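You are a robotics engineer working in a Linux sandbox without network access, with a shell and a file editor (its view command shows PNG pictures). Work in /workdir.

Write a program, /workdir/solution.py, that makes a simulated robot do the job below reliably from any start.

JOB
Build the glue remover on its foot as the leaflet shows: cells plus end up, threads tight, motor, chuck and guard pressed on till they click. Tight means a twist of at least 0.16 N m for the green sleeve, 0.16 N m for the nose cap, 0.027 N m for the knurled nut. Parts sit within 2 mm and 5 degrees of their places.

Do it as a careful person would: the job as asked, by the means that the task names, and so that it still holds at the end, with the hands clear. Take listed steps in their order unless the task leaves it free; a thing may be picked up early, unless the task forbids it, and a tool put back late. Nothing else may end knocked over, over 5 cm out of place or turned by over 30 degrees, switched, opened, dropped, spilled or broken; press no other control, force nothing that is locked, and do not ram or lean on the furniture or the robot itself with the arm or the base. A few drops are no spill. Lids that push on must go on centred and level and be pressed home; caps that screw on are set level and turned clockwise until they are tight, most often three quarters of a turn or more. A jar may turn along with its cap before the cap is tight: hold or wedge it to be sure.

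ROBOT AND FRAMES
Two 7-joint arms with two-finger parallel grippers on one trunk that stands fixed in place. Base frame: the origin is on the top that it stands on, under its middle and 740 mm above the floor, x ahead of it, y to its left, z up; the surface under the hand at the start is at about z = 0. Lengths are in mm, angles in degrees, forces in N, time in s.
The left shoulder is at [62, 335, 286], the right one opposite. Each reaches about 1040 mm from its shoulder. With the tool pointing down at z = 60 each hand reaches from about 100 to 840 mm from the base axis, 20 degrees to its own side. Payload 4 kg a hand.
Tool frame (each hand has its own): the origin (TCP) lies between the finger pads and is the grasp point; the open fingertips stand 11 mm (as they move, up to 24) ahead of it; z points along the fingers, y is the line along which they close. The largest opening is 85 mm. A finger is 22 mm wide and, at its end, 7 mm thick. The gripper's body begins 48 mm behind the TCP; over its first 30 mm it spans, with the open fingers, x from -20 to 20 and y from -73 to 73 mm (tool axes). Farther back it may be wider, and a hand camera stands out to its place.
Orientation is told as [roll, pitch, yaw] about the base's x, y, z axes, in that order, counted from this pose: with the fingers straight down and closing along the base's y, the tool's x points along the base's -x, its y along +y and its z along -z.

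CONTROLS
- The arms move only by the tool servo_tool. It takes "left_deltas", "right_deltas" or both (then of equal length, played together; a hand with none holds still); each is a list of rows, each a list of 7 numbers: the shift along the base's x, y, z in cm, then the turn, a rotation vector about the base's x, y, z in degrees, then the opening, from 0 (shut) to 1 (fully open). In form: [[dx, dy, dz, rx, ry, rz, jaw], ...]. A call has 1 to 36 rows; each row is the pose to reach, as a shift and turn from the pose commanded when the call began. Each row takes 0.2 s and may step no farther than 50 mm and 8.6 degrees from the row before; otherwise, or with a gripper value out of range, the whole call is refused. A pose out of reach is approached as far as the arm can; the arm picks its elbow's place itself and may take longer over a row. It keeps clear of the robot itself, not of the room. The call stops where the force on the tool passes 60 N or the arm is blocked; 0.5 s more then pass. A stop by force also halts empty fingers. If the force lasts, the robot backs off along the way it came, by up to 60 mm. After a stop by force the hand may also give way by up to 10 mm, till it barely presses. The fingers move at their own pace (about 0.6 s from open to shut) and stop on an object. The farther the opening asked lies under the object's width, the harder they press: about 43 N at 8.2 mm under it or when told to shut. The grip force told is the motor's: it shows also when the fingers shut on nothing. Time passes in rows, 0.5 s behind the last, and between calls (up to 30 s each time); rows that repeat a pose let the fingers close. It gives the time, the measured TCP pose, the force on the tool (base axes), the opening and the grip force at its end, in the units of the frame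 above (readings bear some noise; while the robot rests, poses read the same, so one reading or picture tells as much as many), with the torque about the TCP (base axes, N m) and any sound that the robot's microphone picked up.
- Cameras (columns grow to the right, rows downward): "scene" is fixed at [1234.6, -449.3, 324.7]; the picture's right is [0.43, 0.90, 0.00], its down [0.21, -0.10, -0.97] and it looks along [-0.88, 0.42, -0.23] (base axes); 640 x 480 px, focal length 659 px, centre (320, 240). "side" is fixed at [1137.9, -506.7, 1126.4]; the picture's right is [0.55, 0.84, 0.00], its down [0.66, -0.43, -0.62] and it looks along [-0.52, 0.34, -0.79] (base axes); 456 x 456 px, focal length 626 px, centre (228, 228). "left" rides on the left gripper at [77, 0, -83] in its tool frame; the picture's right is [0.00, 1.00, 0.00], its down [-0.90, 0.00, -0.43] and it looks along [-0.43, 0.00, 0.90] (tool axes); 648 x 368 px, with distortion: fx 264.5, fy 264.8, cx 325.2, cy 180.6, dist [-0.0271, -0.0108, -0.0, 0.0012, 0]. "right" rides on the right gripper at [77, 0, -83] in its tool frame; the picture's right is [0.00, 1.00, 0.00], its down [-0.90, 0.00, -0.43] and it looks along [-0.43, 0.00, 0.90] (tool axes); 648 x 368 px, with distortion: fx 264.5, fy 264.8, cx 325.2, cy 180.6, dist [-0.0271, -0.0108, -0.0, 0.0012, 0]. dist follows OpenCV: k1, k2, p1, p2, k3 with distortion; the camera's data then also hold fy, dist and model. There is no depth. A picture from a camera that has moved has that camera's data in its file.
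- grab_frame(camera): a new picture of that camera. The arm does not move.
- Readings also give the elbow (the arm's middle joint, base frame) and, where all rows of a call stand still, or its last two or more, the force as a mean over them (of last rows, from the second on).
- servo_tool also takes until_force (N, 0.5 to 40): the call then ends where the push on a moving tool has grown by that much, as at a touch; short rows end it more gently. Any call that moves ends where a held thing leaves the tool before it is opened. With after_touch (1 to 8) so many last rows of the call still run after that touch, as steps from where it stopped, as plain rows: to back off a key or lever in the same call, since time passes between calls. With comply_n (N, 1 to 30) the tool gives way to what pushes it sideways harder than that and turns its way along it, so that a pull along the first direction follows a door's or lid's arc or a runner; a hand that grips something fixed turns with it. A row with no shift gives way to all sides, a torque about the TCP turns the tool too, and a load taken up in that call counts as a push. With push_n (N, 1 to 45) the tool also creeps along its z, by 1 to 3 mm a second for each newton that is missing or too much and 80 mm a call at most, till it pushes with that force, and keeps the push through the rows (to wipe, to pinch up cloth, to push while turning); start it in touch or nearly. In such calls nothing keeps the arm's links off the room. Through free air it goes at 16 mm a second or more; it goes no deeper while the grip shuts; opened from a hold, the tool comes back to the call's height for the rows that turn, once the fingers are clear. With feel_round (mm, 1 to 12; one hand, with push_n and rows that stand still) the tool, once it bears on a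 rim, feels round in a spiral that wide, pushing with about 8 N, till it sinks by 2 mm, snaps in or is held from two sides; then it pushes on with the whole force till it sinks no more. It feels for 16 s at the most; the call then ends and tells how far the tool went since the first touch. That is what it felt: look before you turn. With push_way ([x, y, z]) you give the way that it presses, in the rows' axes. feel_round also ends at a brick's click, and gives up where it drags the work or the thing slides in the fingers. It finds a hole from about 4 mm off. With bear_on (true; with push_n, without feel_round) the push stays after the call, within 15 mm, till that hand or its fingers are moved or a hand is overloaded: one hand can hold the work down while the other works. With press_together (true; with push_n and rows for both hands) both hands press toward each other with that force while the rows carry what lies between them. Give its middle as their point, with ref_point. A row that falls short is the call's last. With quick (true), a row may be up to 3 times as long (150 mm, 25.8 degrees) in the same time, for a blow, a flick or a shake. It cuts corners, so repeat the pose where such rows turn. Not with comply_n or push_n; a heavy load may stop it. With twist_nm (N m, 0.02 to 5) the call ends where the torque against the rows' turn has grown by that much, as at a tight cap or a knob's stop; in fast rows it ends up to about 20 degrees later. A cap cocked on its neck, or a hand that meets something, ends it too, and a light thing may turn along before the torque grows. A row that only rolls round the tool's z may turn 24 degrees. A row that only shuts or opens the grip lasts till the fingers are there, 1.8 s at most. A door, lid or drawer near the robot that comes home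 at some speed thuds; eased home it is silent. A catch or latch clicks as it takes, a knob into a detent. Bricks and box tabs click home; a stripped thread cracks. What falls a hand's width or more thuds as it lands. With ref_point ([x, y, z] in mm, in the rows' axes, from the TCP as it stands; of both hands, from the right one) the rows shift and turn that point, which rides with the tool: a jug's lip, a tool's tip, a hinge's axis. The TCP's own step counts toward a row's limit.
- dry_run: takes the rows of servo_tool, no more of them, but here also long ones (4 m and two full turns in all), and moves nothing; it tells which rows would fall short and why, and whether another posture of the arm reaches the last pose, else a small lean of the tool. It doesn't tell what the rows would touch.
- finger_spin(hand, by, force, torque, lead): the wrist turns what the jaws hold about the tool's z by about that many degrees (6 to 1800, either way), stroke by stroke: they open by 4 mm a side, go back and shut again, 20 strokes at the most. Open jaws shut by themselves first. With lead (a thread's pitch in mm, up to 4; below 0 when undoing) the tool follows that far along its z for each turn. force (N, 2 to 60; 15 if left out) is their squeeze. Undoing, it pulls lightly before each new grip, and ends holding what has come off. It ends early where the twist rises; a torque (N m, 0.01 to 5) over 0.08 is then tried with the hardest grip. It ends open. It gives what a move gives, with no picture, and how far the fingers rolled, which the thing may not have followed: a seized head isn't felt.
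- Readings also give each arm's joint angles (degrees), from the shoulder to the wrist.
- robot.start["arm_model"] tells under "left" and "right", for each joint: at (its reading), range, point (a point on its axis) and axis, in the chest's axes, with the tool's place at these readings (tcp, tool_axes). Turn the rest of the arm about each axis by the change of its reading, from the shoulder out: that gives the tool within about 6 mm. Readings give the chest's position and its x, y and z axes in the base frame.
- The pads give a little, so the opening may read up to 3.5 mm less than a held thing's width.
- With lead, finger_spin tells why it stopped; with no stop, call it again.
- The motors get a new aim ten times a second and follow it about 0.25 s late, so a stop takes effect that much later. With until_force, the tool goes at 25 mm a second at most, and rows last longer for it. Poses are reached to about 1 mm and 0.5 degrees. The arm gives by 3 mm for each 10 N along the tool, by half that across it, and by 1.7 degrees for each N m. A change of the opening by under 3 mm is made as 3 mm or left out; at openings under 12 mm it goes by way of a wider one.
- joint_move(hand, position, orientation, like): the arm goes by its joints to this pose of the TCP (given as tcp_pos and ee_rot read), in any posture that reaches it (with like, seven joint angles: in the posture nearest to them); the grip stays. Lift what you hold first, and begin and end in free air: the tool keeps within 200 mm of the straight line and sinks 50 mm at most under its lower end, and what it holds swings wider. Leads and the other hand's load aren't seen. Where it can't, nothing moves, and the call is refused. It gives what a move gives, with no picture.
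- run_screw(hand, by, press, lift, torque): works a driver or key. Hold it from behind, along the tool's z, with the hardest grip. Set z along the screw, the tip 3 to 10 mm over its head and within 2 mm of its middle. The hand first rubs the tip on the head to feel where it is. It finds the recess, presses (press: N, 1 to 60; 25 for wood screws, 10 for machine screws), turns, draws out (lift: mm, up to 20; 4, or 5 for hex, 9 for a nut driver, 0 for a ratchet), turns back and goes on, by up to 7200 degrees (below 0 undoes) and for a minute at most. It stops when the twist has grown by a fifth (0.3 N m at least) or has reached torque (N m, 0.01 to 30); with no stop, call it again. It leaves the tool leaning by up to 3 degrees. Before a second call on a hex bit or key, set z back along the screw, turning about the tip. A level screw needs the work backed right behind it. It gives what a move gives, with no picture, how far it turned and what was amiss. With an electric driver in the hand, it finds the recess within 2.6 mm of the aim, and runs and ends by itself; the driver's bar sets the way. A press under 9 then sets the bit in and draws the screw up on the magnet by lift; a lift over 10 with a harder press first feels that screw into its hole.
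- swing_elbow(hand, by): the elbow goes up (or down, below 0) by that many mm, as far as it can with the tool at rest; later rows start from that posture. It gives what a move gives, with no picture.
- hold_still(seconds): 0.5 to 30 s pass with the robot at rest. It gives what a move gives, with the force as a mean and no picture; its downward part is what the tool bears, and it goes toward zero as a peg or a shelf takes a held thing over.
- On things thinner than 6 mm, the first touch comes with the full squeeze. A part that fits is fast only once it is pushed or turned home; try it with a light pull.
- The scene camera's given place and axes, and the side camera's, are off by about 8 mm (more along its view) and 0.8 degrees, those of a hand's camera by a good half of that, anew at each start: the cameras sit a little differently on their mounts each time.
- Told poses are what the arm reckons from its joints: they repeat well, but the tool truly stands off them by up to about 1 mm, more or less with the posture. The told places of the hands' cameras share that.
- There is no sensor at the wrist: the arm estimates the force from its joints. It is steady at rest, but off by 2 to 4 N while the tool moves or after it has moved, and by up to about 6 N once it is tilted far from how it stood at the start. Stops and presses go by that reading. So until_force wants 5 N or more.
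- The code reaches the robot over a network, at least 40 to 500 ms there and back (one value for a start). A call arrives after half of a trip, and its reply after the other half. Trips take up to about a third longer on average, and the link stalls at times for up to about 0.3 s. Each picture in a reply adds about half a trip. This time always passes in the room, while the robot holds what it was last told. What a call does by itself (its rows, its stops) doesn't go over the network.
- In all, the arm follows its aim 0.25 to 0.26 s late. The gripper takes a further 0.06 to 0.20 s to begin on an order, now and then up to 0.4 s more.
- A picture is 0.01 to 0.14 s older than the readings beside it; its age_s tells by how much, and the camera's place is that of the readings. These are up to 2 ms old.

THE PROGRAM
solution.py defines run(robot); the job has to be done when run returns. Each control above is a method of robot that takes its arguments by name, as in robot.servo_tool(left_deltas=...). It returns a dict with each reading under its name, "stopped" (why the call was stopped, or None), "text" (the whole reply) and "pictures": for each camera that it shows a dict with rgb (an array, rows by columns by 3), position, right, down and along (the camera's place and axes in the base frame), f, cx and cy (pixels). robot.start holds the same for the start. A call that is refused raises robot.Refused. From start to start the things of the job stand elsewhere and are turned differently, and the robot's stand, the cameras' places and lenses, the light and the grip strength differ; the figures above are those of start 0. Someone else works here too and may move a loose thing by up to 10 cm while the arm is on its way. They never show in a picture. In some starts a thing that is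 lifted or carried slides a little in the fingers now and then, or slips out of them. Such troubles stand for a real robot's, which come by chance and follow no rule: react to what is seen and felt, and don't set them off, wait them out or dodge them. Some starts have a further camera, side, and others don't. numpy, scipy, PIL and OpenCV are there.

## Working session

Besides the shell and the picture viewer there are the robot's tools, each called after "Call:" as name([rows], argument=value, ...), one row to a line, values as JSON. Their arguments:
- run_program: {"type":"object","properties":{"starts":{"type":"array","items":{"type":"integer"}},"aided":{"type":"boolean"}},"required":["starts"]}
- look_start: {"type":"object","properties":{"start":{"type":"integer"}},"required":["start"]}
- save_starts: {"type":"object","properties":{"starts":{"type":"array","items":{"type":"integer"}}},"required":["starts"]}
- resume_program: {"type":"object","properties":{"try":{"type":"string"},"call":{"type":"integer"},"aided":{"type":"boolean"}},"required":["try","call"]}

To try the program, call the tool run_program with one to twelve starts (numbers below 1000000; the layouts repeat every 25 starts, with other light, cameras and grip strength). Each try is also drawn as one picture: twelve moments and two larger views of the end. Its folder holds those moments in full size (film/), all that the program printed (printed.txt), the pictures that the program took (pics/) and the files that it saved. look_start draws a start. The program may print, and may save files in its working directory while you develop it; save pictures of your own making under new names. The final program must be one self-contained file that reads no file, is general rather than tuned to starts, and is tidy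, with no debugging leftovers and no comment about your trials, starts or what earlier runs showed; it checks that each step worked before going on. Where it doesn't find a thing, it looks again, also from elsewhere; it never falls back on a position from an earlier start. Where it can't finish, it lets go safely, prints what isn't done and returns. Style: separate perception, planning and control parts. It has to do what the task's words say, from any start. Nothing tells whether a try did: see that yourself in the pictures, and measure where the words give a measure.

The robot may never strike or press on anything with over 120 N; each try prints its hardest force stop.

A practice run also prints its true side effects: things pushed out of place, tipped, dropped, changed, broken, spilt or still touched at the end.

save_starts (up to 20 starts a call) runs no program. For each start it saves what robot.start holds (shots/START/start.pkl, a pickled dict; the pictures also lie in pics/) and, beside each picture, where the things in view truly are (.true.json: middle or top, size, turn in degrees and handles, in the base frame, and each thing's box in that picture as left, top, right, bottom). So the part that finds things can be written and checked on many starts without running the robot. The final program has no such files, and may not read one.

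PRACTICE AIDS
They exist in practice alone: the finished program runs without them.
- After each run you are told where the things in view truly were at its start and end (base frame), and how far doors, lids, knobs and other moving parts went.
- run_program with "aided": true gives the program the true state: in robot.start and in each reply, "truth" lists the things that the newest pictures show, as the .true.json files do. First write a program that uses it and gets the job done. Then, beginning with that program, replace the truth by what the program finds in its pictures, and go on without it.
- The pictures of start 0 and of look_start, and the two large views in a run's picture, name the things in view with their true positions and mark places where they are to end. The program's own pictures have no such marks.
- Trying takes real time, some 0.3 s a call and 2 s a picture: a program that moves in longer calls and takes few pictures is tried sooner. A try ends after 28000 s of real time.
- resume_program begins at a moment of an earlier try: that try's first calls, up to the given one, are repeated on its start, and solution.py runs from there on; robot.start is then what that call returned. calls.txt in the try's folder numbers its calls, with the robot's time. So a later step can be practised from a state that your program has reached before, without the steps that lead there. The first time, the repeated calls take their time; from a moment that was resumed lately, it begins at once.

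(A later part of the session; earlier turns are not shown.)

```bash
cd /workdir && cat src/00_head.py src/10_geometry.py src/20_shapes.py src/25_parts.py
```

```text
"""Builds the glue remover on its foot. Lengths are in mm, angles in degrees, forces in N."""

import itertools
from collections import namedtuple

import cv2
import numpy as np
from scipy.ndimage import gaussian_filter1d
from scipy.optimize import least_squares
from scipy.spatial import cKDTree
from scipy.spatial.transform import Rotation
# ======================================================================================
# Geometry
# ======================================================================================

X, Y, Z = np.eye(3)
TOOL_DOWN = np.diag([-1.0, 1.0, -1.0])


def unit(v):
    v = np.asarray(v, float)
    return v / np.maximum(np.linalg.norm(v, axis=-1, keepdims=True), 1e-12)


def norm(v):
    return np.linalg.norm(v, axis=-1)


def turn(rotvec):
    """Rotation matrix of a rotation vector in degrees."""
    return Rotation.from_rotvec(np.array(rotvec, float), degrees=True).as_matrix()


def rotvec(R):
    return Rotation.from_matrix(R).as_rotvec(degrees=True)


def angles_of(R):
    """Roll, pitch and yaw of a rotation matrix."""
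    pitch, yaw = float(np.degrees(np.arctan2(-R[2, 0], np.hypot(R[0, 0], R[1, 0])))), heading(R[:, 0])
    return [heading(((turn(Z * yaw) @ turn(Y * pitch)).T @ R)[1:, 1]), pitch, yaw]


def heading(v):
    return float(np.degrees(np.arctan2(v[1], v[0])))


def wrap(angle, period=360.0):
    return (angle + period / 2) % period - period / 2


def angle_between(a, b):
    return float(np.degrees(np.arccos(np.clip(unit(a) @ unit(b), -1, 1))))


def swing(a, b):
    """The smallest rotation that takes direction a to direction b."""
    axis = np.cross(a, b)
    if norm(axis) < 1e-9:
        axis = np.cross(a, X if abs(unit(a)[0]) < 0.9 else Y)
    return turn(unit(axis) * angle_between(a, b))


class Pose:
    """A place p and axes R (columns). Poses chain with @, and map points when called."""

    def __init__(self, p=(0, 0, 0), R=None):
        self.p = np.array(p, float)
        self.R = np.eye(3) if R is None else np.array(R, float)

    def __matmul__(self, other):
        return Pose(self(other.p), self.R @ other.R)

    def __call__(self, points):
        return np.asarray(points, float) @ self.R.T + self.p

    def __repr__(self):
        return "(%.1f, %.1f, %.1f)" % tuple(self.p)

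    @property
    def axis(self):
        return self.R[:, 2]

    @property
    def yaw(self):
        return heading(self.R[:, 0])

    def inv(self):
        return Pose(-self.p @ self.R, self.R.T)

    def local(self, points):
        return (np.asarray(points, float) - self.p) @ self.R

    def shifted(self, shift):
        return Pose(self.p + shift, self.R)

    def turned(self, R, about=None):
        about = self.p if about is None else about
        return Pose(about + R @ (self.p - about), R @ self.R)

    def toward(self, other, share):
        return Pose(self.p + share * (other.p - self.p), turn(share * rotvec(other.R @ self.R.T)) @ self.R)

    def gap(self, other):
        """Distance and angle to another pose."""
        return float(norm(other.p - self.p)), float(norm(rotvec(other.R @ self.R.T)))


def upright(p, yaw=0.0):
    return Pose(p, turn(Z * yaw))
# ======================================================================================
# Shapes of the things
# ======================================================================================

class Lathe:
    """A turned solid. Each row (r, z, colour) of the profile begins a face; the rows run
    from the bottom round the outside to the top."""

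    GRAIN = 0.1

    def __init__(self, profile, at=(0.0, 0.0)):
        self.rz = np.array([row[:2] for row in profile], float)
        self.colours = [row[2] for row in profile]
        self.at = np.array([*at, 0.0])
        along = np.roll(self.rz, -1, 0) - self.rz
        self.normals = unit(np.stack([along[:, 1], -along[:, 0]], 1))
        self.low = self.rz[:, 1].min() - 1
        width, height = int((self.rz[:, 0].max() + 1) / self.GRAIN), int((np.ptp(self.rz[:, 1]) + 2) / self.GRAIN)
        section = np.zeros((height, width), np.uint8)
        cv2.fillPoly(section, [np.round((self.rz - [0, self.low]) / self.GRAIN).astype(np.int32)], 1)
        self.section = cv2.erode(section, np.ones((5, 5), np.uint8)).astype(bool)

    def contains(self, points):
        points = points - self.at
        col = (np.hypot(points[..., 0], points[..., 1]) / self.GRAIN + 0.5).astype(int)
        row = ((points[..., 2] - self.low) / self.GRAIN + 0.5).astype(int)
        return self.section[row.clip(0, self.section.shape[0] - 1), col.clip(0, self.section.shape[1] - 1)]

    def _ring(self, r, z, spacing):
        count = int(np.clip(2 * np.pi * r / spacing, 12, 120)) // 2 * 2
        angle = (np.arange(count) + 0.5) * 2 * np.pi / count
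        out = np.stack([np.cos(angle), np.sin(angle), 0 * angle], 1)
        return self.at + r * out + z * Z, out, 2 * np.pi * r / count

    def edges(self, eye, spacing):
        """Rims and side lines that face the eye, as (points, tangents, weights)."""
        found = []
        for i, (r, z) in enumerate(self.rz):
            if r > 0:
                points, out, length = self._ring(r, z, spacing)
                sight = unit(eye - points)
                before, after = (((n[0] * out + n[1] * Z) * sight).sum(1) for n in self.normals[[i - 1, i]])
                fold = np.linalg.det(self.normals[[i - 1, i]])
                inner = 1.0 if self.colours[i - 1] != self.colours[i] else 0.3 * abs(fold)
                weight = np.where((before > 0) & (after > 0), inner, ((before > 0) != (after > 0)) * (fold > 0))
                found.append((points, np.cross(Z, out), weight * length))
            end = self.rz[(i + 1) % len(self.rz)]
            normal, e = self.normals[i], eye - self.at
            if normal[0] > 0.2 and r > 0 and np.hypot(*e[:2]) > 1e-6:
                cosine = (normal[0] * r + normal[1] * (z - e[2])) / (normal[0] * np.hypot(*e[:2]))
                if abs(cosine) < 1:
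                    length = norm(end - self.rz[i])
                    count = max(1, round(length / spacing))
                    share = (np.arange(count)[:, None] + 0.5) / count
                    for side in (-1, 1):
                        out = turn(Z * (heading(e) + side * np.degrees(np.arccos(cosine))))[:, 0]
                        a, b = self.at + r * out + z * Z, self.at + end[0] * out + end[1] * Z
                        found.append((a + share * (b - a), np.tile(unit(b - a), (count, 1)),
                                      np.full(count, length / count)))
        return found

    def faces(self, spacing):
        """Samples of the surface, as (points, normals, areas, colour)."""
        found = []
        for i, start in enumerate(self.rz):
            along = self.rz[(i + 1) % len(self.rz)] - start
            count = max(1, round(norm(along) / spacing))
            for share in (np.arange(count) + 0.5) / count:
                r, z = start + share * along
                if r > 0:
                    points, out, length = self._ring(r, z, spacing)
                    found.append((points, self.normals[i, 0] * out + self.normals[i, 1] * Z,
                                  np.full(len(points), length * norm(along) / count), self.colours[i]))
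        return found


class Slab:
    """A box of one colour, with its middle at a pose."""

    def __init__(self, size, pose, colour):
        self.half, self.pose, self.colour = np.array(size, float) / 2, pose, colour

    def contains(self, points):
        return (np.abs(self.pose.local(points)) < self.half - 0.2).all(-1)

    def edges(self, eye, spacing):
        found, e = [], self.pose.local(eye)
        for k, (a, b) in itertools.product(range(3), itertools.product((-1, 1), repeat=2)):
            i, j = (k + 1) % 3, (k + 2) % 3
            facing = int(a * e[i] > self.half[i]) + int(b * e[j] > self.half[j])
            if facing:
                count = int(np.clip(2 * self.half[k] / spacing, 1, 50))
                points = np.zeros((count, 3))
                points[:, i], points[:, j] = a * self.half[i], b * self.half[j]
                points[:, k] = ((np.arange(count) + 0.5) / count * 2 - 1) * self.half[k]
                found.append((self.pose(points), np.tile(self.pose.R[:, k], (count, 1)),
                              np.full(count, 2 * self.half[k] / count * (1.0 if facing == 1 else 0.6))))
        return found

    def faces(self, spacing):
        found = []
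        counts = np.clip(np.round(2 * self.half / spacing), 1, 24).astype(int)
        for k, side in itertools.product(range(3), (-1, 1)):
            ticks = [[side] if i == k else (np.arange(n) + 0.5) / n * 2 - 1 for i, n in enumerate(counts)]
            points = self.pose(np.array(list(itertools.product(*ticks))) * self.half)
            area = 4 * self.half.prod() / self.half[k] / len(points)
            found.append((points, np.tile(side * self.pose.R[:, k], (len(points), 1)),
                          np.full(len(points), area), self.colour))
        return found


def disc(r, low, high, colour, at=(0.0, 0.0)):
    return Lathe([(0, low, colour), (r, low, colour), (r, high, colour), (0, high, colour)], at)


class Shape:
    """Solids, with circles drawn on their tops and undersides; these marks are (x, y, z, r, weight)."""

    def __init__(self, solids, marks=(), spacing=2.0, under_marks=()):
        self.solids, self.spacing = solids, spacing
        self.marks = [(*mark, 1) for mark in marks] + [(*mark, -1) for mark in under_marks]
        faces = [face for solid in solids for face in solid.faces(spacing * 1.3)]
        self.points, self.normals, self.areas = (np.concatenate([f[k] for f in faces]) for k in range(3))
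        self.colours = np.concatenate([np.full(len(f[0]), COLOURS.index(f[3])) for f in faces])
        self.low, self.high = self.points.min(0), self.points.max(0)
        self.middle = (self.low + self.high) / 2
        self.reach = float(norm(self.points - self.middle).max())
        self.march = np.linspace(0, 1, int(np.clip(2 * self.reach, 40, 100)))

    def contains(self, points):
        return np.any([solid.contains(points) for solid in self.solids], 0)

    def hides(self, points, eye):
        """Which points this shape hides from the eye."""
        sight = unit(eye - points)
        nearest = ((self.middle - points) * sight).sum(1)
        passing = np.flatnonzero(norm(points + nearest[:, None] * sight - self.middle) < self.reach)
        first = np.maximum(nearest[passing] - self.reach, 0.7)[:, None]
        steps = first + self.march * np.maximum(nearest[passing, None] + self.reach - first, 0)
        hidden = np.zeros(len(points), bool)
        hidden[passing] = self.contains(points[passing, None] + sight[passing, None] * steps[..., None]).any(1)
        return hidden

    def outline(self, eye):
        """Edges seen from the eye: points, tangents and weights, in the shape's frame."""
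        found = [edge for solid in self.solids for edge in solid.edges(eye, self.spacing)]
        for x, y, z, r, weight, facing in self.marks:
            if (eye[2] - z) * facing > 0:
                count = int(np.clip(6 * r, 12, 40)) // 2 * 2
                angle = np.arange(count) * 2 * np.pi / count
                out = np.stack([np.cos(angle), np.sin(angle), 0 * angle], 1)
                found.append(([x, y, z] + r * out, np.cross(Z, out), np.full(count, weight * 2 * np.pi * r / count)))
        points, tangents, weights = (np.concatenate([f[k] for f in found]) for k in range(3))
        keep = weights > 0.01
        keep[keep] = ~self.hides(points[keep], eye)
        return points[keep], tangents[keep], weights[keep]

    def skin(self, eye):
        """Surface samples seen from the eye: points, colours and weights."""
        facing = (self.normals * unit(eye - self.points)).sum(1)
        keep = facing > 0.35
        keep[keep] = ~self.hides(self.points[keep], eye)
        return self.points[keep], self.colours[keep], (self.areas * facing)[keep]


class Group:
    """Shapes at fixed poses, to be fitted as one."""

    def __init__(self, members):
        self.members, self.middle = members, members[-1][1](members[-1][0].middle)

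    def outline(self, eye):
        found = []
        for member in self.members:
            shape, pose = member
            points, tangents, weights = shape.outline(pose.local(eye))
            points = pose(points)
            for other in self.members:
                if other is not member:
                    weights = weights * ~other[0].hides(other[1].local(points), other[1].local(eye))
            found.append((points[weights > 0], tangents[weights > 0] @ pose.R.T, weights[weights > 0]))
        return (np.concatenate([f[k] for f in found]) for k in range(3))
# ======================================================================================
# The things of the job: colours, sizes and how they fit together
# ======================================================================================

# Each colour is a mix of rows: mean and spread of its tint (see tints_of) from the mat's, and share.
TINTS = {
    "mat": [(0, 0, -.05, .025, .025, .22, .9), (0, -.01, -.65, .035, .035, .3, .1)],
    "table": [(.38, -.61, .23, .025, .04, .22, .9), (.39, -.62, -.4, .035, .05, .3, .1)],
    "block": [(.42, -.51, .1, .04, .06, .22, .85), (.43, -.5, -.7, .04, .07, .3, .15)],
    "white": [(.2, -.24, .5, .035, .06, .25, .85), (.17, -.21, -.2, .04, .06, .3, .15)],
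    "metal": [(.17, -.18, .25, .04, .04, .42, .75), (.08, -.08, -.4, .05, .05, .3, .15), (.3, -.36, -.2, .07, .12, .35, .1)],
    "black": [(.18, -.19, -1.0, .04, .05, .4, .68), (.06, -.04, -1.6, .07, .07, .45, .22), (.34, -.47, -1.4, .07, .16, .5, .1)],
    "purple": [(.36, .31, -.58, .13, .12, .33, .41), (.42, .54, -.83, .07, .07, .26, .4), (.25, .03, .03, .08, .1, .28, .19)],
    "pine": [(.02, -.33, -.11, .09, .1, .42, .3), (-.34, -.46, -.66, .13, .06, .24, .4), (-.13, -.37, -.4, .09, .05, .23, .3)],
    "green": [(-.76, -.92, -.5, .09, .07, .27, .6), (-.53, -.76, -.46, .17, .13, .45, .3), (-1.1, -1.1, -1.5, .17, .14, .42, .1)],
    "orange": [(.83, -.82, -.42, .05, .1, .35, .46), (.9, -1.03, -.7, .05, .13, .3, .28), (.71, -.55, -.22, .06, .1, .36, .26)],
    "brass": [(.4, -1.01, -.37, .05, .11, .33, .48), (.32, -.72, -.26, .06, .15, .56, .4), (.49, -1.3, -.9, .06, .21, .33, .12)]}
GROUND = ("mat", "table", "block")
COLOURS = ["any", *TINTS]

MAT_TOP, PLATE_TOP, BLOCK_TOP = 0.3, 13.3, 16.0
SCREWS = np.array([[x, y, PLATE_TOP + 0.4] for x in (-45.25, 45.25) for y in (-28.15, 28.15)])
POCKET_OFFSET, PIN_OFFSET = 9.7, 13.0

FOOT = Shape(
    [Slab((110, 76, PLATE_TOP), Pose(Z * PLATE_TOP / 2), "metal"),
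     Lathe([(0, 13.3, "any"), (23, 13.3, "black"), (23, 21, "black"), (20.2, 21, "black"),
            (20.2, 29.2, "black"), (0, 29.2, "black")])],
    [(*screw, 1.55, 3.0) for screw in SCREWS] + [(side * POCKET_OFFSET, 0, 29.3, 9.3, 0.5) for side in (-1, 1)], 3.0)
CELL = Shape(
    [Lathe([(0, 0, "purple"), (8.85, 0, "purple"), (8.85, 33.9, "purple"), (7.0, 33.9, "white"), (3.45, 33.9, "metal"),
            (3.45, 35, "metal"), (0, 35, "metal")])], spacing=1.6)
BRIDGE = Shape(
    [disc(19.7, 0, 8, "white")] + [disc(1.2, 8, 16, "brass", (0, side * PIN_OFFSET)) for side in (-1, 1)]
    + [Slab((28, 5, 0.2), Pose(Z * 8.1), "brass")],
    under_marks=[(side * POCKET_OFFSET, 0, 0, 9.2, 0.7) for side in (-1, 1)])
BOARD = Shape(
    [disc(19.5, 0, 1.6, "pine")] + [disc(3.0, 1.6, 4.2, "metal", (side * 9, 0)) for side in (-1, 1)],
    [(0, side * PIN_OFFSET, 1.6, r, 1.5) for side in (-1, 1) for r in (1.63, 3.46)],
    under_marks=[(0, side * PIN_OFFSET, 0, 1.63, 3.0) for side in (-1, 1)])
CUP = Shape(
    [Lathe([(0, 4, "orange"), (16.2, 4, "orange"), (16.2, 0, "orange"), (19.4, 0, "orange"), (19.4, 14.9, "orange"),
            (14.9, 15, "orange"), (14.35, 14.2, "orange"), (14.35, 7.1, "orange"), (0, 7.1, "orange")])],
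    [(0, side * PIN_OFFSET, 7.1, 1.6, 2.5) for side in (-1, 1)],
    under_marks=[(0, side * PIN_OFFSET, 4, 1.6, 2.5) for side in (-1, 1)])
MOTOR = Shape(
    [Lathe([(0, 0, "black"), (13.5, 0, "black"), (13.85, 3.6, "metal"), (13.85, 37.4, "metal"), (5, 38, "metal"),
            (5, 40.8, "metal"), (1.4, 40.8, "metal"), (1.4, 56.7, "metal"), (0, 56.7, "metal")])])
SLEEVE = Shape(
    [Lathe([(21, 0, "green"), (23.05, 0, "green"), (23.05, 72, "green"), (21.8, 72, "green"), (21.7, 78, "green"),
            (20.3, 78, "green")])], spacing=3.0)
CAP = Shape(
    [Lathe([(22, 0, "black"), (24, 0, "black"), (24, 11.6, "black"), (7.4, 16.3, "black"), (7.4, 18.8, "black"),
            (5.35, 18.8, "black"), (5.35, 13, "black"), (22, 8, "black")])])
CHUCK = Shape(
    [Lathe([(1.5, 0, "brass"), (5.75, 0, "brass"), (5.75, 16, "brass"), (3.8, 16, "brass"), (3.8, 22, "brass"),
            (2.9, 24, "brass"), (1.6, 24, "brass")])], spacing=1.2)
ROD = Shape([disc(1.5, 0, 50, "metal")], spacing=1.5)
NUT = Shape(
    [Lathe([(4.2, 0, "metal"), (7.05, 0, "metal"), (7.05, 8.9, "metal"), (4.5, 11.9, "metal"), (1.6, 11.9, "black"),
            (1.6, 8, "black"), (4.2, 7, "black")])], spacing=1.0)
GUARD = Shape(
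    [Lathe([(7.3, 0, "white"), (10.7, 0, "white"), (10.2, 9.8, "white"), (10.2, 67.1, "white"), (8.5, 70.1, "white"),
            (0, 70.1, "white"), (0, 68, "black"), (7.3, 68, "black")])])
BLOCK = Shape([Slab((220, 56, BLOCK_TOP), Pose(Z * BLOCK_TOP / 2), "block")], spacing=5.0)
PEDESTAL = Shape([disc(11, BLOCK_TOP, 25, "block", (-75, 0))], spacing=4.0)
LEAFLET = Shape([Slab((420, 305, 1), Pose([0, -22, 132.5], turn(X * 60.3)), "white")], spacing=8.0)
LEAFLET_STAND = Shape([Slab((420, 190, 2), Pose([0, 2, 1]), "any")], spacing=12.0)
POST = Shape([disc(56, 0, 280, "any")], spacing=12.0)

# The table top in the frame of the foot, which is bolted to it. Walls stand behind it and to its left.
TABLE_LOW, TABLE_HIGH = np.array([-700.0, -370.0]), np.array([700.0, 480.0])

# Heights of a part's bottom on its way home: it may first touch at entry, has found its way when it
# is under caught, can be let go at lodged, and ends at seat.
Heights = namedtuple("Heights", "entry caught lodged seat")
# Fingertips this far apart press on the part at this height.
Click = namedtuple("Click", "height opening")
# The thread's pitch, the squeeze and the torque (N m) to turn it with, and the fingertips' height on the part.
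Thread = namedtuple("Thread", "pitch squeeze torque tips")


# A part's slope is the angle between its axis and the vertical.
UP, SIDE, DOWN = 0, 90, 180


def slope_of(pose):
    return angle_between(pose.axis, Z)


def lies(pose):
    return abs(pose.axis[2]) < 0.7


class Part:
    """A part of the kit. The pads may hold it within band, a range of heights, but not within spared;
    in a tight spot also by its neck (heights and radius), and by its knobs (their width) when it is too
    thin to be taken off a top. It is centred on its host, or else stands offset along the foot's x.
    rests are the slopes at which it stays on a level top, a keyed part has to be turned like its host,
    and stand is its place on the parts block."""

    def __init__(self, name, shape, colours, band, heights, host=None, offset=0.0, fastening=None, spared=None,
                 neck=None, knobs=None, rests=(UP, SIDE, DOWN), keyed=False, stand=None):
        self.name, self.shape, self.colours, self.band, self.spared = name, shape, colours, band, spared
        self.heights, self.host, self.offset, self.fastening = Heights(*heights), host, offset, fastening
        self.neck, self.knobs, self.rests, self.keyed, self.stand = neck, knobs, rests, keyed, stand
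        self.radius, self.height = float(shape.solids[0].rz[:, 0].max()), float(shape.solids[0].rz[:, 1].max())
        self.centre = float(np.average(shape.points[:, 2], weights=shape.areas))
        self.flat, self.thin = self.height < self.radius, min(self.height, 2 * self.radius) < 4
        self.plain = Shape(shape.solids[:1]) if keyed else shape
        self.rims = np.vstack([solid.rz + [abs(solid.at[0]), 0] for solid in shape.solids if isinstance(solid, Lathe)])

    def lift(self, slope):
        """How high the part's origin is when it touches a top at this slope."""
        return float((self.rims @ [np.sin(np.radians(slope)), -np.cos(np.radians(slope))]).max())

    def resting(self, slope, p=(0, 0, 0), yaw=0.0):
        """The pose with the part's middle over p, on a top at p's height."""
        R = turn(Z * yaw) @ turn(Y * slope)
        return Pose(np.array(p, float) + Z * self.lift(slope) - (R @ self.shape.middle) * [1, 1, 0], R)

    def rest_of(self, pose):
        """The resting slope that is nearest to a pose."""
        return min(self.rests, key=lambda rest: abs(rest - slope_of(pose)))

    def leans(self, pose):
        return abs(self.rest_of(pose) - slope_of(pose)) > 4

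    def reversed(self, pose):
        """The part end for end, at the same place."""
        return pose.turned(turn(pose.R[:, 1] * 180), pose(Z * self.centre))


# The parts in the order of the leaflet's steps.
PARTS = [
    Part("first cell", CELL, ("purple",), (13, 33), (30, 22, 18, 18), offset=-POCKET_OFFSET),
    Part("second cell", CELL, ("purple",), (13, 33), (42, 22, 18, 18), offset=POCKET_OFFSET),
    Part("contact bridge", BRIDGE, ("white",), (1, 8), (53, 50.5, 49, 49), rests=(UP, SIDE, 157), keyed=True),
    Part("round board", BOARD, ("pine",), (-2, 1.6), (65, 61.5, 60.5, 57), "contact bridge", knobs=24.0,
         rests=(UP, DOWN), keyed=True, stand=(-75, 0, 25)),
    Part("motor cup", CUP, ("orange",), (2, 15), (63, 59.8, 58.6, 58.6), "contact bridge", keyed=True),
    Part("motor", MOTOR, ("metal", "black"), (10, 37), (74, 70, 67, 66), "motor cup", fastening=Click(37.6, 14.0),
         rests=(UP, SIDE)),
    Part("green sleeve", SLEEVE, ("green",), (4, 72), (76, 30, 27, 22), fastening=Thread(1.7, 20, 0.35, 64.0),
         spared=(54, 63)),
    Part("nose cap", CAP, ("black",), (2, 11.5), (102, 99.8, 98.5, 94), fastening=Thread(1.5, 20, 0.35, 2.0)),
    Part("brass chuck", CHUCK, ("brass",), (1, 16), (124, 119, 115, 114), "motor", fastening=Click(24.0, 0.0),
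         neck=(17, 22, 3.8), rests=(UP, SIDE)),
    Part("steel rod", ROD, ("metal",), (17, 50), (139, 133, 124, 124), "brass chuck", rests=(UP, SIDE), stand=(85, 0, 3)),
    Part("knurled nut", NUT, ("metal",), (1, 9), (175, 133.5, 132, 130), "steel rod", fastening=Thread(0.7, 10, 0.05, 1.5)),
    Part("rod guard", GUARD, ("white",), (11, 67), (175, 112.2, 111, 110), "knurled nut", fastening=Click(70.1, 0.0))]
NAMED = {part.name: part for part in PARTS}
```

```bash
cd /workdir && cat src/30_vision.py
```

```text
# ======================================================================================
# Perception: pictures, and fitting shapes to them
# ======================================================================================

def fingertip(width):
    """How far the fingertips stand ahead of the TCP at this opening."""
    return 24.3 - 57.3 + np.sqrt(57.3 ** 2 - (width / 2 - 5) ** 2)


def finger_boxes(width):
    """Lower and upper corners of boxes round the hand's +y half, in the tool frame."""
    tip, inner = fingertip(width), width / 2
    return np.array([[[-11.8, inner - 0.6, tip - 40], [11.8, inner + 14.5, tip + 1]],
                     [[-20, inner - 5, tip - 62], [20, inner + 34, tip - 35]],
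                     [[-24, -1, -110], [24, 76, -44]]])


def tints_of(rgb):
    """log(R/G), log(B/G) and the log of the brightness of each pixel."""
    level = np.log(cv2.GaussianBlur(np.asarray(rgb, np.float32)[..., :3], (0, 0), 0.6) + 4)
    return np.dstack([level[..., 0] - level[..., 1], level[..., 2] - level[..., 1], level.mean(2)])


def mat_tint(rgb):
    """The blue mat's tint in a picture, which tells the camera's colour cast and gain."""
    tint, pixels = np.array([-0.21, 0.2, 4.65], np.float32), tints_of(rgb)[::3, ::3].reshape(-1, 3)
    for radius in (0.16, 0.1, 0.06, 0.05):
        near = norm(pixels[:, :2] - tint[:2]) < radius
        if near.sum() > 100:
            tint = np.median(pixels[near], 0)
    return tint


class View:
    """A picture with its camera. For a hand camera, tool and width tell where the fingers are."""

    def __init__(self, picture, mount=None, tool=None, width=None, mat=None):
        axes = np.array([picture["right"], picture["down"], picture["along"]], float).T
        self.told = Pose(picture["position"], Rotation.from_matrix(axes).as_matrix())
        self.camera = self.told if mount is None else self.told @ mount
        self.focal = np.array([picture["f"], picture.get("fy", picture["f"])], float)
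        self.centre = np.array([picture["cx"], picture["cy"]], float)
        self.lens = np.array(picture.get("dist", np.zeros(5)), float)
        self.rgb = np.asarray(picture["rgb"])[..., :3].astype(np.float32)
        self.size = np.array(self.rgb.shape[1::-1])
        self.tool, self.width = tool, width
        self.mat = mat_tint(self.rgb) if mat is None else mat
        self._slopes, self._densities = {}, {}

    def _distort(self, xy):
        k1, k2, p1, p2, k3 = self.lens[:5]
        x, y = xy[..., 0], xy[..., 1]
        r2 = np.minimum(x * x + y * y, 3.0)
        gain = 1 + r2 * (k1 + r2 * (k2 + r2 * k3))
        return np.stack([x * gain + 2 * p1 * x * y + p2 * (r2 + 2 * x * x),
                         y * gain + p1 * (r2 + 2 * y * y) + 2 * p2 * x * y], -1)

    def project(self, points, camera=None):
        local = (camera or self.camera).local(points)
        return self._distort(local[..., :2] / np.maximum(local[..., 2:], 1.0)) * self.focal + self.centre

    def rays(self, pixels):
        seen = (np.asarray(pixels, float) - self.centre) / self.focal
        xy = seen.copy()
        for _ in range(8):
            xy += seen - self._distort(xy)
        return unit(np.concatenate([xy, np.ones_like(xy[..., :1])], -1) @ self.camera.R.T)

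    def at_height(self, pixels, z):
        rays = self.rays(pixels)
        return self.camera.p + rays * ((z - self.camera.p[2]) / np.minimum(rays[..., 2:], -1e-3))

    def jacobian(self, points):
        """Pixels per mm of shift, for each point: (n, 2, 3)."""
        here = self.project(points)
        return np.stack([self.project(points + 0.1 * e) - here for e in np.eye(3)], -1) / 0.1

    def scale(self, point):
        """Pixels per mm at a point."""
        return self.focal[0] / np.maximum(self.camera.local(point)[..., 2], 1.0)

    def sees(self, points, border=4):
        """Which points lie in the picture and aren't behind the hand."""
        pixels = self.project(points)
        seen = ((pixels > border) & (pixels < self.size - 1 - border)).all(-1) & (self.camera.local(points)[:, 2] > 20)
        if self.tool is not None:
            eye = self.tool.local(self.camera.p)
            for mirror in ([1, 1, 1], [1, -1, 1]):
                ray = (self.tool.local(points) - eye) * mirror
                ray[np.abs(ray) < 1e-6] = 1e-6
                cuts = (finger_boxes(self.width)[:, :, None] - eye * mirror) / ray
                enter, leave = cuts.min(1).max(-1), cuts.max(1).min(-1)
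                seen &= ~((enter < leave) & (enter < 1) & (leave > 0)).any(0)
        return seen

    def uncovered(self, things):
        """A mask of the pixels that show neither the hand nor these things."""
        grid = np.dstack(np.meshgrid(*(np.arange(1.5, n, 4) for n in self.size)))
        mask = self.sees(self.camera.p + 300 * self.rays(grid.reshape(-1, 2)), 0).reshape(grid.shape[:2])
        mask = cv2.resize(mask.astype(np.uint8), tuple(self.size), interpolation=cv2.INTER_NEAREST)
        for shape, pose in things:
            local = self.camera.local(pose(shape.points))
            ahead = local[:, 2] > 0.4 * norm(local)
            if ahead.sum() > 2:
                hull = cv2.convexHull(np.round(self.project(pose(shape.points[ahead]))).astype(np.int32))
                cv2.fillConvexPoly(mask, hull, 0)
                cv2.polylines(mask, [hull], True, 0, 3)
        return mask.astype(np.float32)

    def _density(self, colour):
        """How likely each pixel's tint is for a colour, and a level under which it hardly is."""
        if colour not in self._densities:
            tints, rows = tints_of(self.rgb) - self.mat, np.array(TINTS[colour], np.float32)
            peaks = rows[:, 6] / rows[:, 3:6].prod(1)
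            density = sum(peak * np.exp(-0.5 * (((tints - row[:3]) / row[3:6]) ** 2).sum(-1))
                          for peak, row in zip(peaks, rows))
            self._densities[colour] = density, 0.012 * (rows[:, 6] @ peaks)
        return self._densities[colour]

    def likeness(self, colour):
        """For each pixel, the odds (0 to 1) that it shows this colour and not the ground."""
        density, floor = self._density(colour)
        return density / (density + floor + sum(self._density(other)[0] for other in GROUND if other != colour))

    def bareness(self):
        """For each pixel, the odds that it shows the ground."""
        density = sum(self._density(colour)[0] for colour in GROUND)
        return density / (density + 3.0)

    def slopes(self, blur=0.0):
        """Edge strength (0 to 1) times the cosine and sine of twice the edge's normal angle."""
        if blur not in self._slopes:
            if blur:
                self._slopes[blur] = cv2.GaussianBlur(self.slopes(), (0, 0), blur)
            else:
                level = cv2.GaussianBlur(np.log(self.rgb + 18), (0, 0), 0.7)
                grey = level.mean(2, keepdims=True)
                level = 2.0 * (level - grey) + 0.6 * grey
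                gx, gy = (cv2.Scharr(level, -1, *d) / 32 for d in ((1, 0), (0, 1)))
                field = np.dstack([(gx * gx - gy * gy).sum(2), 2 * (gx * gy).sum(2)])
                size = np.sqrt(norm(field)) + 1e-6
                ridge = (size / cv2.dilate(size, np.ones((3, 3), np.uint8))) ** 2
                self._slopes[0.0] = field * (ridge / (size * size + 0.035 ** 2))[..., None]
        return self._slopes[blur]


def sample(image, pixels):
    """Bilinear look-up; pixels has the shape (n, m, 2)."""
    return cv2.remap(image, pixels.astype(np.float32), None, cv2.INTER_LINEAR, borderMode=cv2.BORDER_CONSTANT)


def unhidden(view, points, others):
    seen = view.sees(points)
    for shape, pose in others:
        seen &= ~shape.hides(pose.local(points), pose.local(view.camera.p))
    return seen


def outline_in(view, shape, pose, others=()):
    """The shape's visible edges: points, pixels, normals in the picture and weights."""
    points, tangents, weights = shape.outline(pose.local(view.camera.p))
    points, tangents = pose(points), tangents @ pose.R.T
    seen = unhidden(view, points, others) & (points[:, 2] > -0.5)
    points, tangents, weights = points[seen], tangents[seen], weights[seen]
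    pixels = view.project(points)
    along = (view.project(points + 0.1 * tangents) - pixels) / 0.1
    return points, pixels, unit(along) @ [[0, 1], [-1, 0]], weights * norm(along)


def edge_support(view, pixels, normals, blur=0.0):
    """How well edges in the picture agree with these normals; pixels has the shape (n, m, 2)."""
    double = np.stack([normals[:, 0] ** 2 - normals[:, 1] ** 2, 2 * normals[:, 0] * normals[:, 1]], -1)
    return (sample(view.slopes(blur), pixels) * double[:, None]).sum(-1)


def edge_score(views, shape, pose, others=()):
    got = total = 0.0
    for view in views:
        _, pixels, normals, weights = outline_in(view, shape, pose, others)
        if len(pixels):
            near = pixels[:, None] + np.array([-0.5, 0, 0.5])[:, None] * normals[:, None]
            got += weights @ edge_support(view, near, normals).max(1)
            total += weights.sum()
    return got / (total + 10.0)


def colour_score(views, shape, pose, others=()):
    got = total = 0.0
    for view in views:
        points, colours, weights = shape.skin(pose.local(view.camera.p))
        points = pose(points)
        weights = weights * unhidden(view, points, others) * view.scale(points)
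        for colour in set(colours[weights > 0]) - {COLOURS.index("any")}:
            own = colours == colour
            got += weights[own] @ sample(view.likeness(COLOURS[colour]), view.project(points[own])[None])[0]
            total += weights[own].sum()
    return got / (total + 1e-6)


def bare_share(views, points, others=()):
    """The share of these points at which the pictures show the ground."""
    got, total = 0.0, 1e-6
    for view in views:
        seen = unhidden(view, points, others)
        got += sample(view.bareness(), view.project(points)[None])[0] @ seen
        total += seen.sum()
    return got / total


def surround_score(views, shape, pose, others=()):
    """The share of bare ground just outside a thing's silhouette."""
    got, total = 4.0, 5.0
    others = [thing for thing in others if thing[0] not in (BLOCK, PEDESTAL)]
    for view in views:
        pixels = view.project(pose(shape.points))
        hull = cv2.convexHull(pixels.astype(np.float32))[:, 0]
        edges = np.roll(hull, -1, 0) - hull
        lengths = np.r_[0, np.cumsum(norm(edges))]
        ticks = np.linspace(0, lengths[-1], 48, endpoint=False)
        k = np.searchsorted(lengths, ticks, "right") - 1
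        ring = hull[k] + unit(edges[k]) * (ticks - lengths[k])[:, None] \
            + unit(edges[k]) @ [[0, -1], [1, 0]] * (2.5 + 1.5 * view.scale(pose.p))
        seen = unhidden(view, view.at_height(ring, 1.0), others)
        got += sample(view.bareness(), ring[None])[0] @ seen
        total += seen.sum()
    return got / total


def agreement(views, shape, pose, shifts, others, blur):
    """For each shift of a pose, how well edges and colours agree with the pictures."""
    score = np.zeros(len(shifts))
    for view in views:
        middle = pose(shape.middle)
        moves = (view.project(middle + shifts) - view.project(middle)).astype(np.float32)
        points, pixels, normals, weights = outline_in(view, shape, pose, others)
        if len(points):
            score += (0.5 + blur) * weights @ edge_support(view, pixels[:, None] + moves, normals, blur) / weights.sum()
        points, colours, weights = shape.skin(pose.local(view.camera.p))
        weights = weights * unhidden(view, pose(points), others)
        for colour in set(colours[weights > 0]) - {COLOURS.index("any")}:
            own = np.flatnonzero(colours == colour)[::3]
            moved = view.project(pose(points[own]))[:, None] + moves
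            score += weights[own] @ sample(view.likeness(COLOURS[colour]), moved) * 3 / weights.sum()
    return score


def seek(views, shape, pose, span, turns=(0,), others=(), axes=np.eye(3), steps=13):
    """Slide a pose along the first two axes, and turn it about the third, to where edges and colours agree."""
    ticks = np.linspace(-span, span, steps)
    shifts = np.array(list(itertools.product(ticks, ticks, [0]))) @ axes.T
    options = []
    for angle in turns:
        turned = pose.turned(turn(axes[:, 2] * angle), pose(shape.middle))
        score = agreement(views, shape, turned, shifts, others, 1.5) - 0.01 * norm(shifts) / span
        options.append((score.max(), turned.shifted(shifts[score.argmax()])))
    return max(options, key=lambda option: option[0])[1]


def seek_freely(views, shape, middle, span, others, count=10):
    """The likeliest poses of a thing at any slope whose middle is within span of this point."""
    shifts = np.array(list(itertools.product(np.linspace(-span, span, 9), repeat=3)))
    options = []
    for slope in np.linspace(0, 180, 10):
        for yaw in np.linspace(0, 360, int(np.sin(np.radians(slope)) * 15) + 1, endpoint=False):
            R = turn(Z * yaw) @ turn(Y * slope)
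            pose = Pose(middle - R @ shape.middle, R)
            score = agreement(views, shape, pose, shifts, others, 2.5) - 9 * (pose(shape.points)[:, 2].min() + shifts[:, 2] < -4)
            options.append((score.max(), pose.shifted(shifts[score.argmax()])))
    return [pose for _, pose in sorted(options, key=lambda option: -option[0])[:count]]


def nearest_edges(view, pixels, normals, reach):
    """For each pixel, the offset along its normal of the likeliest edge, and that edge's strength."""
    step = 0.5
    offsets = np.arange(-reach - 1, reach + 1.01, step)
    tangents = normals @ [[0, 1], [-1, 0]]
    line = pixels[:, None] + offsets[:, None] * normals[:, None]
    colour = sum(sample(view.rgb, line + side * tangents[:, None]) for side in (-0.7, 0, 0.7)) / 3
    slope = norm(colour[:, 2:] - colour[:, :-2]) / (np.sqrt(colour[:, 1:-1].mean((1, 2)))[:, None] + 4)
    slope = gaussian_filter1d(slope, 0.8, axis=1, mode="nearest")
    mid, low, high, offsets = slope[:, 1:-1], slope[:, :-2], slope[:, 2:], offsets[2:-2]
    strength = mid * mid / (mid * mid + 0.7 ** 2) * ((mid >= low) & (mid > high))
    best = (strength * np.sqrt(mid) * np.exp(-(offsets / reach) ** 2)).argmax(1)
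    rows = np.arange(len(best))
    mid, low, high = mid[rows, best], low[rows, best], high[rows, best]
    return offsets[best] + step * (0.5 * (high - low) / np.maximum(2 * mid - low - high, 1e-6)).clip(-1, 1), \
        strength[rows, best]


def refine(views, shape, pose, freedom, axes=np.eye(3), others=(), reaches=(4, 3, 2, 2, 1.5, 1.5)):
    """Fit a shape's pose to edges. freedom gives how far it may be expected to shift (3 values)
    and turn (3 values), along the given axes, about its middle. Its size may be a little off."""
    prior, firmness = pose, 1 / np.maximum(np.r_[freedom, 0.007], 1e-3) ** 2
    for reach in reaches:
        middle = pose(shape.middle)
        rows, misses, weights = [], [], []
        for view in views:
            points, pixels, normals, weight = outline_in(view, shape, pose, others)
            if len(points):
                offset, strength = nearest_edges(view, pixels, normals, reach)
                pull = np.einsum("ni,nij->nj", normals, view.jacobian(points))
                rows.append(np.c_[pull @ axes, np.radians(np.cross(points - middle, pull)) @ axes,
                                  (pull * (points - middle)).sum(1)])
                misses.append(offset)
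                weights.append(weight * strength / 8)
        if not rows:
            break
        rows, misses, weights = np.vstack(rows), np.concatenate(misses), np.concatenate(weights)
        drift = np.r_[(middle - prior(shape.middle)) @ axes, rotvec(pose.R @ prior.R.T) @ axes, 0]
        step = np.zeros(7)
        for width in reach * np.array([1.0, 0.6, 0.4, 0.3]):
            trust = weights / (1 + ((misses - rows @ step) / width) ** 2) ** 2 / 0.3 ** 2
            step = np.linalg.solve((rows.T * trust) @ rows + np.diag(firmness),
                                   (rows.T * trust) @ misses - firmness * drift)
        pose = pose.turned(turn(axes @ step[3:6]), middle).shifted(axes @ step[:3])
    return pose
```

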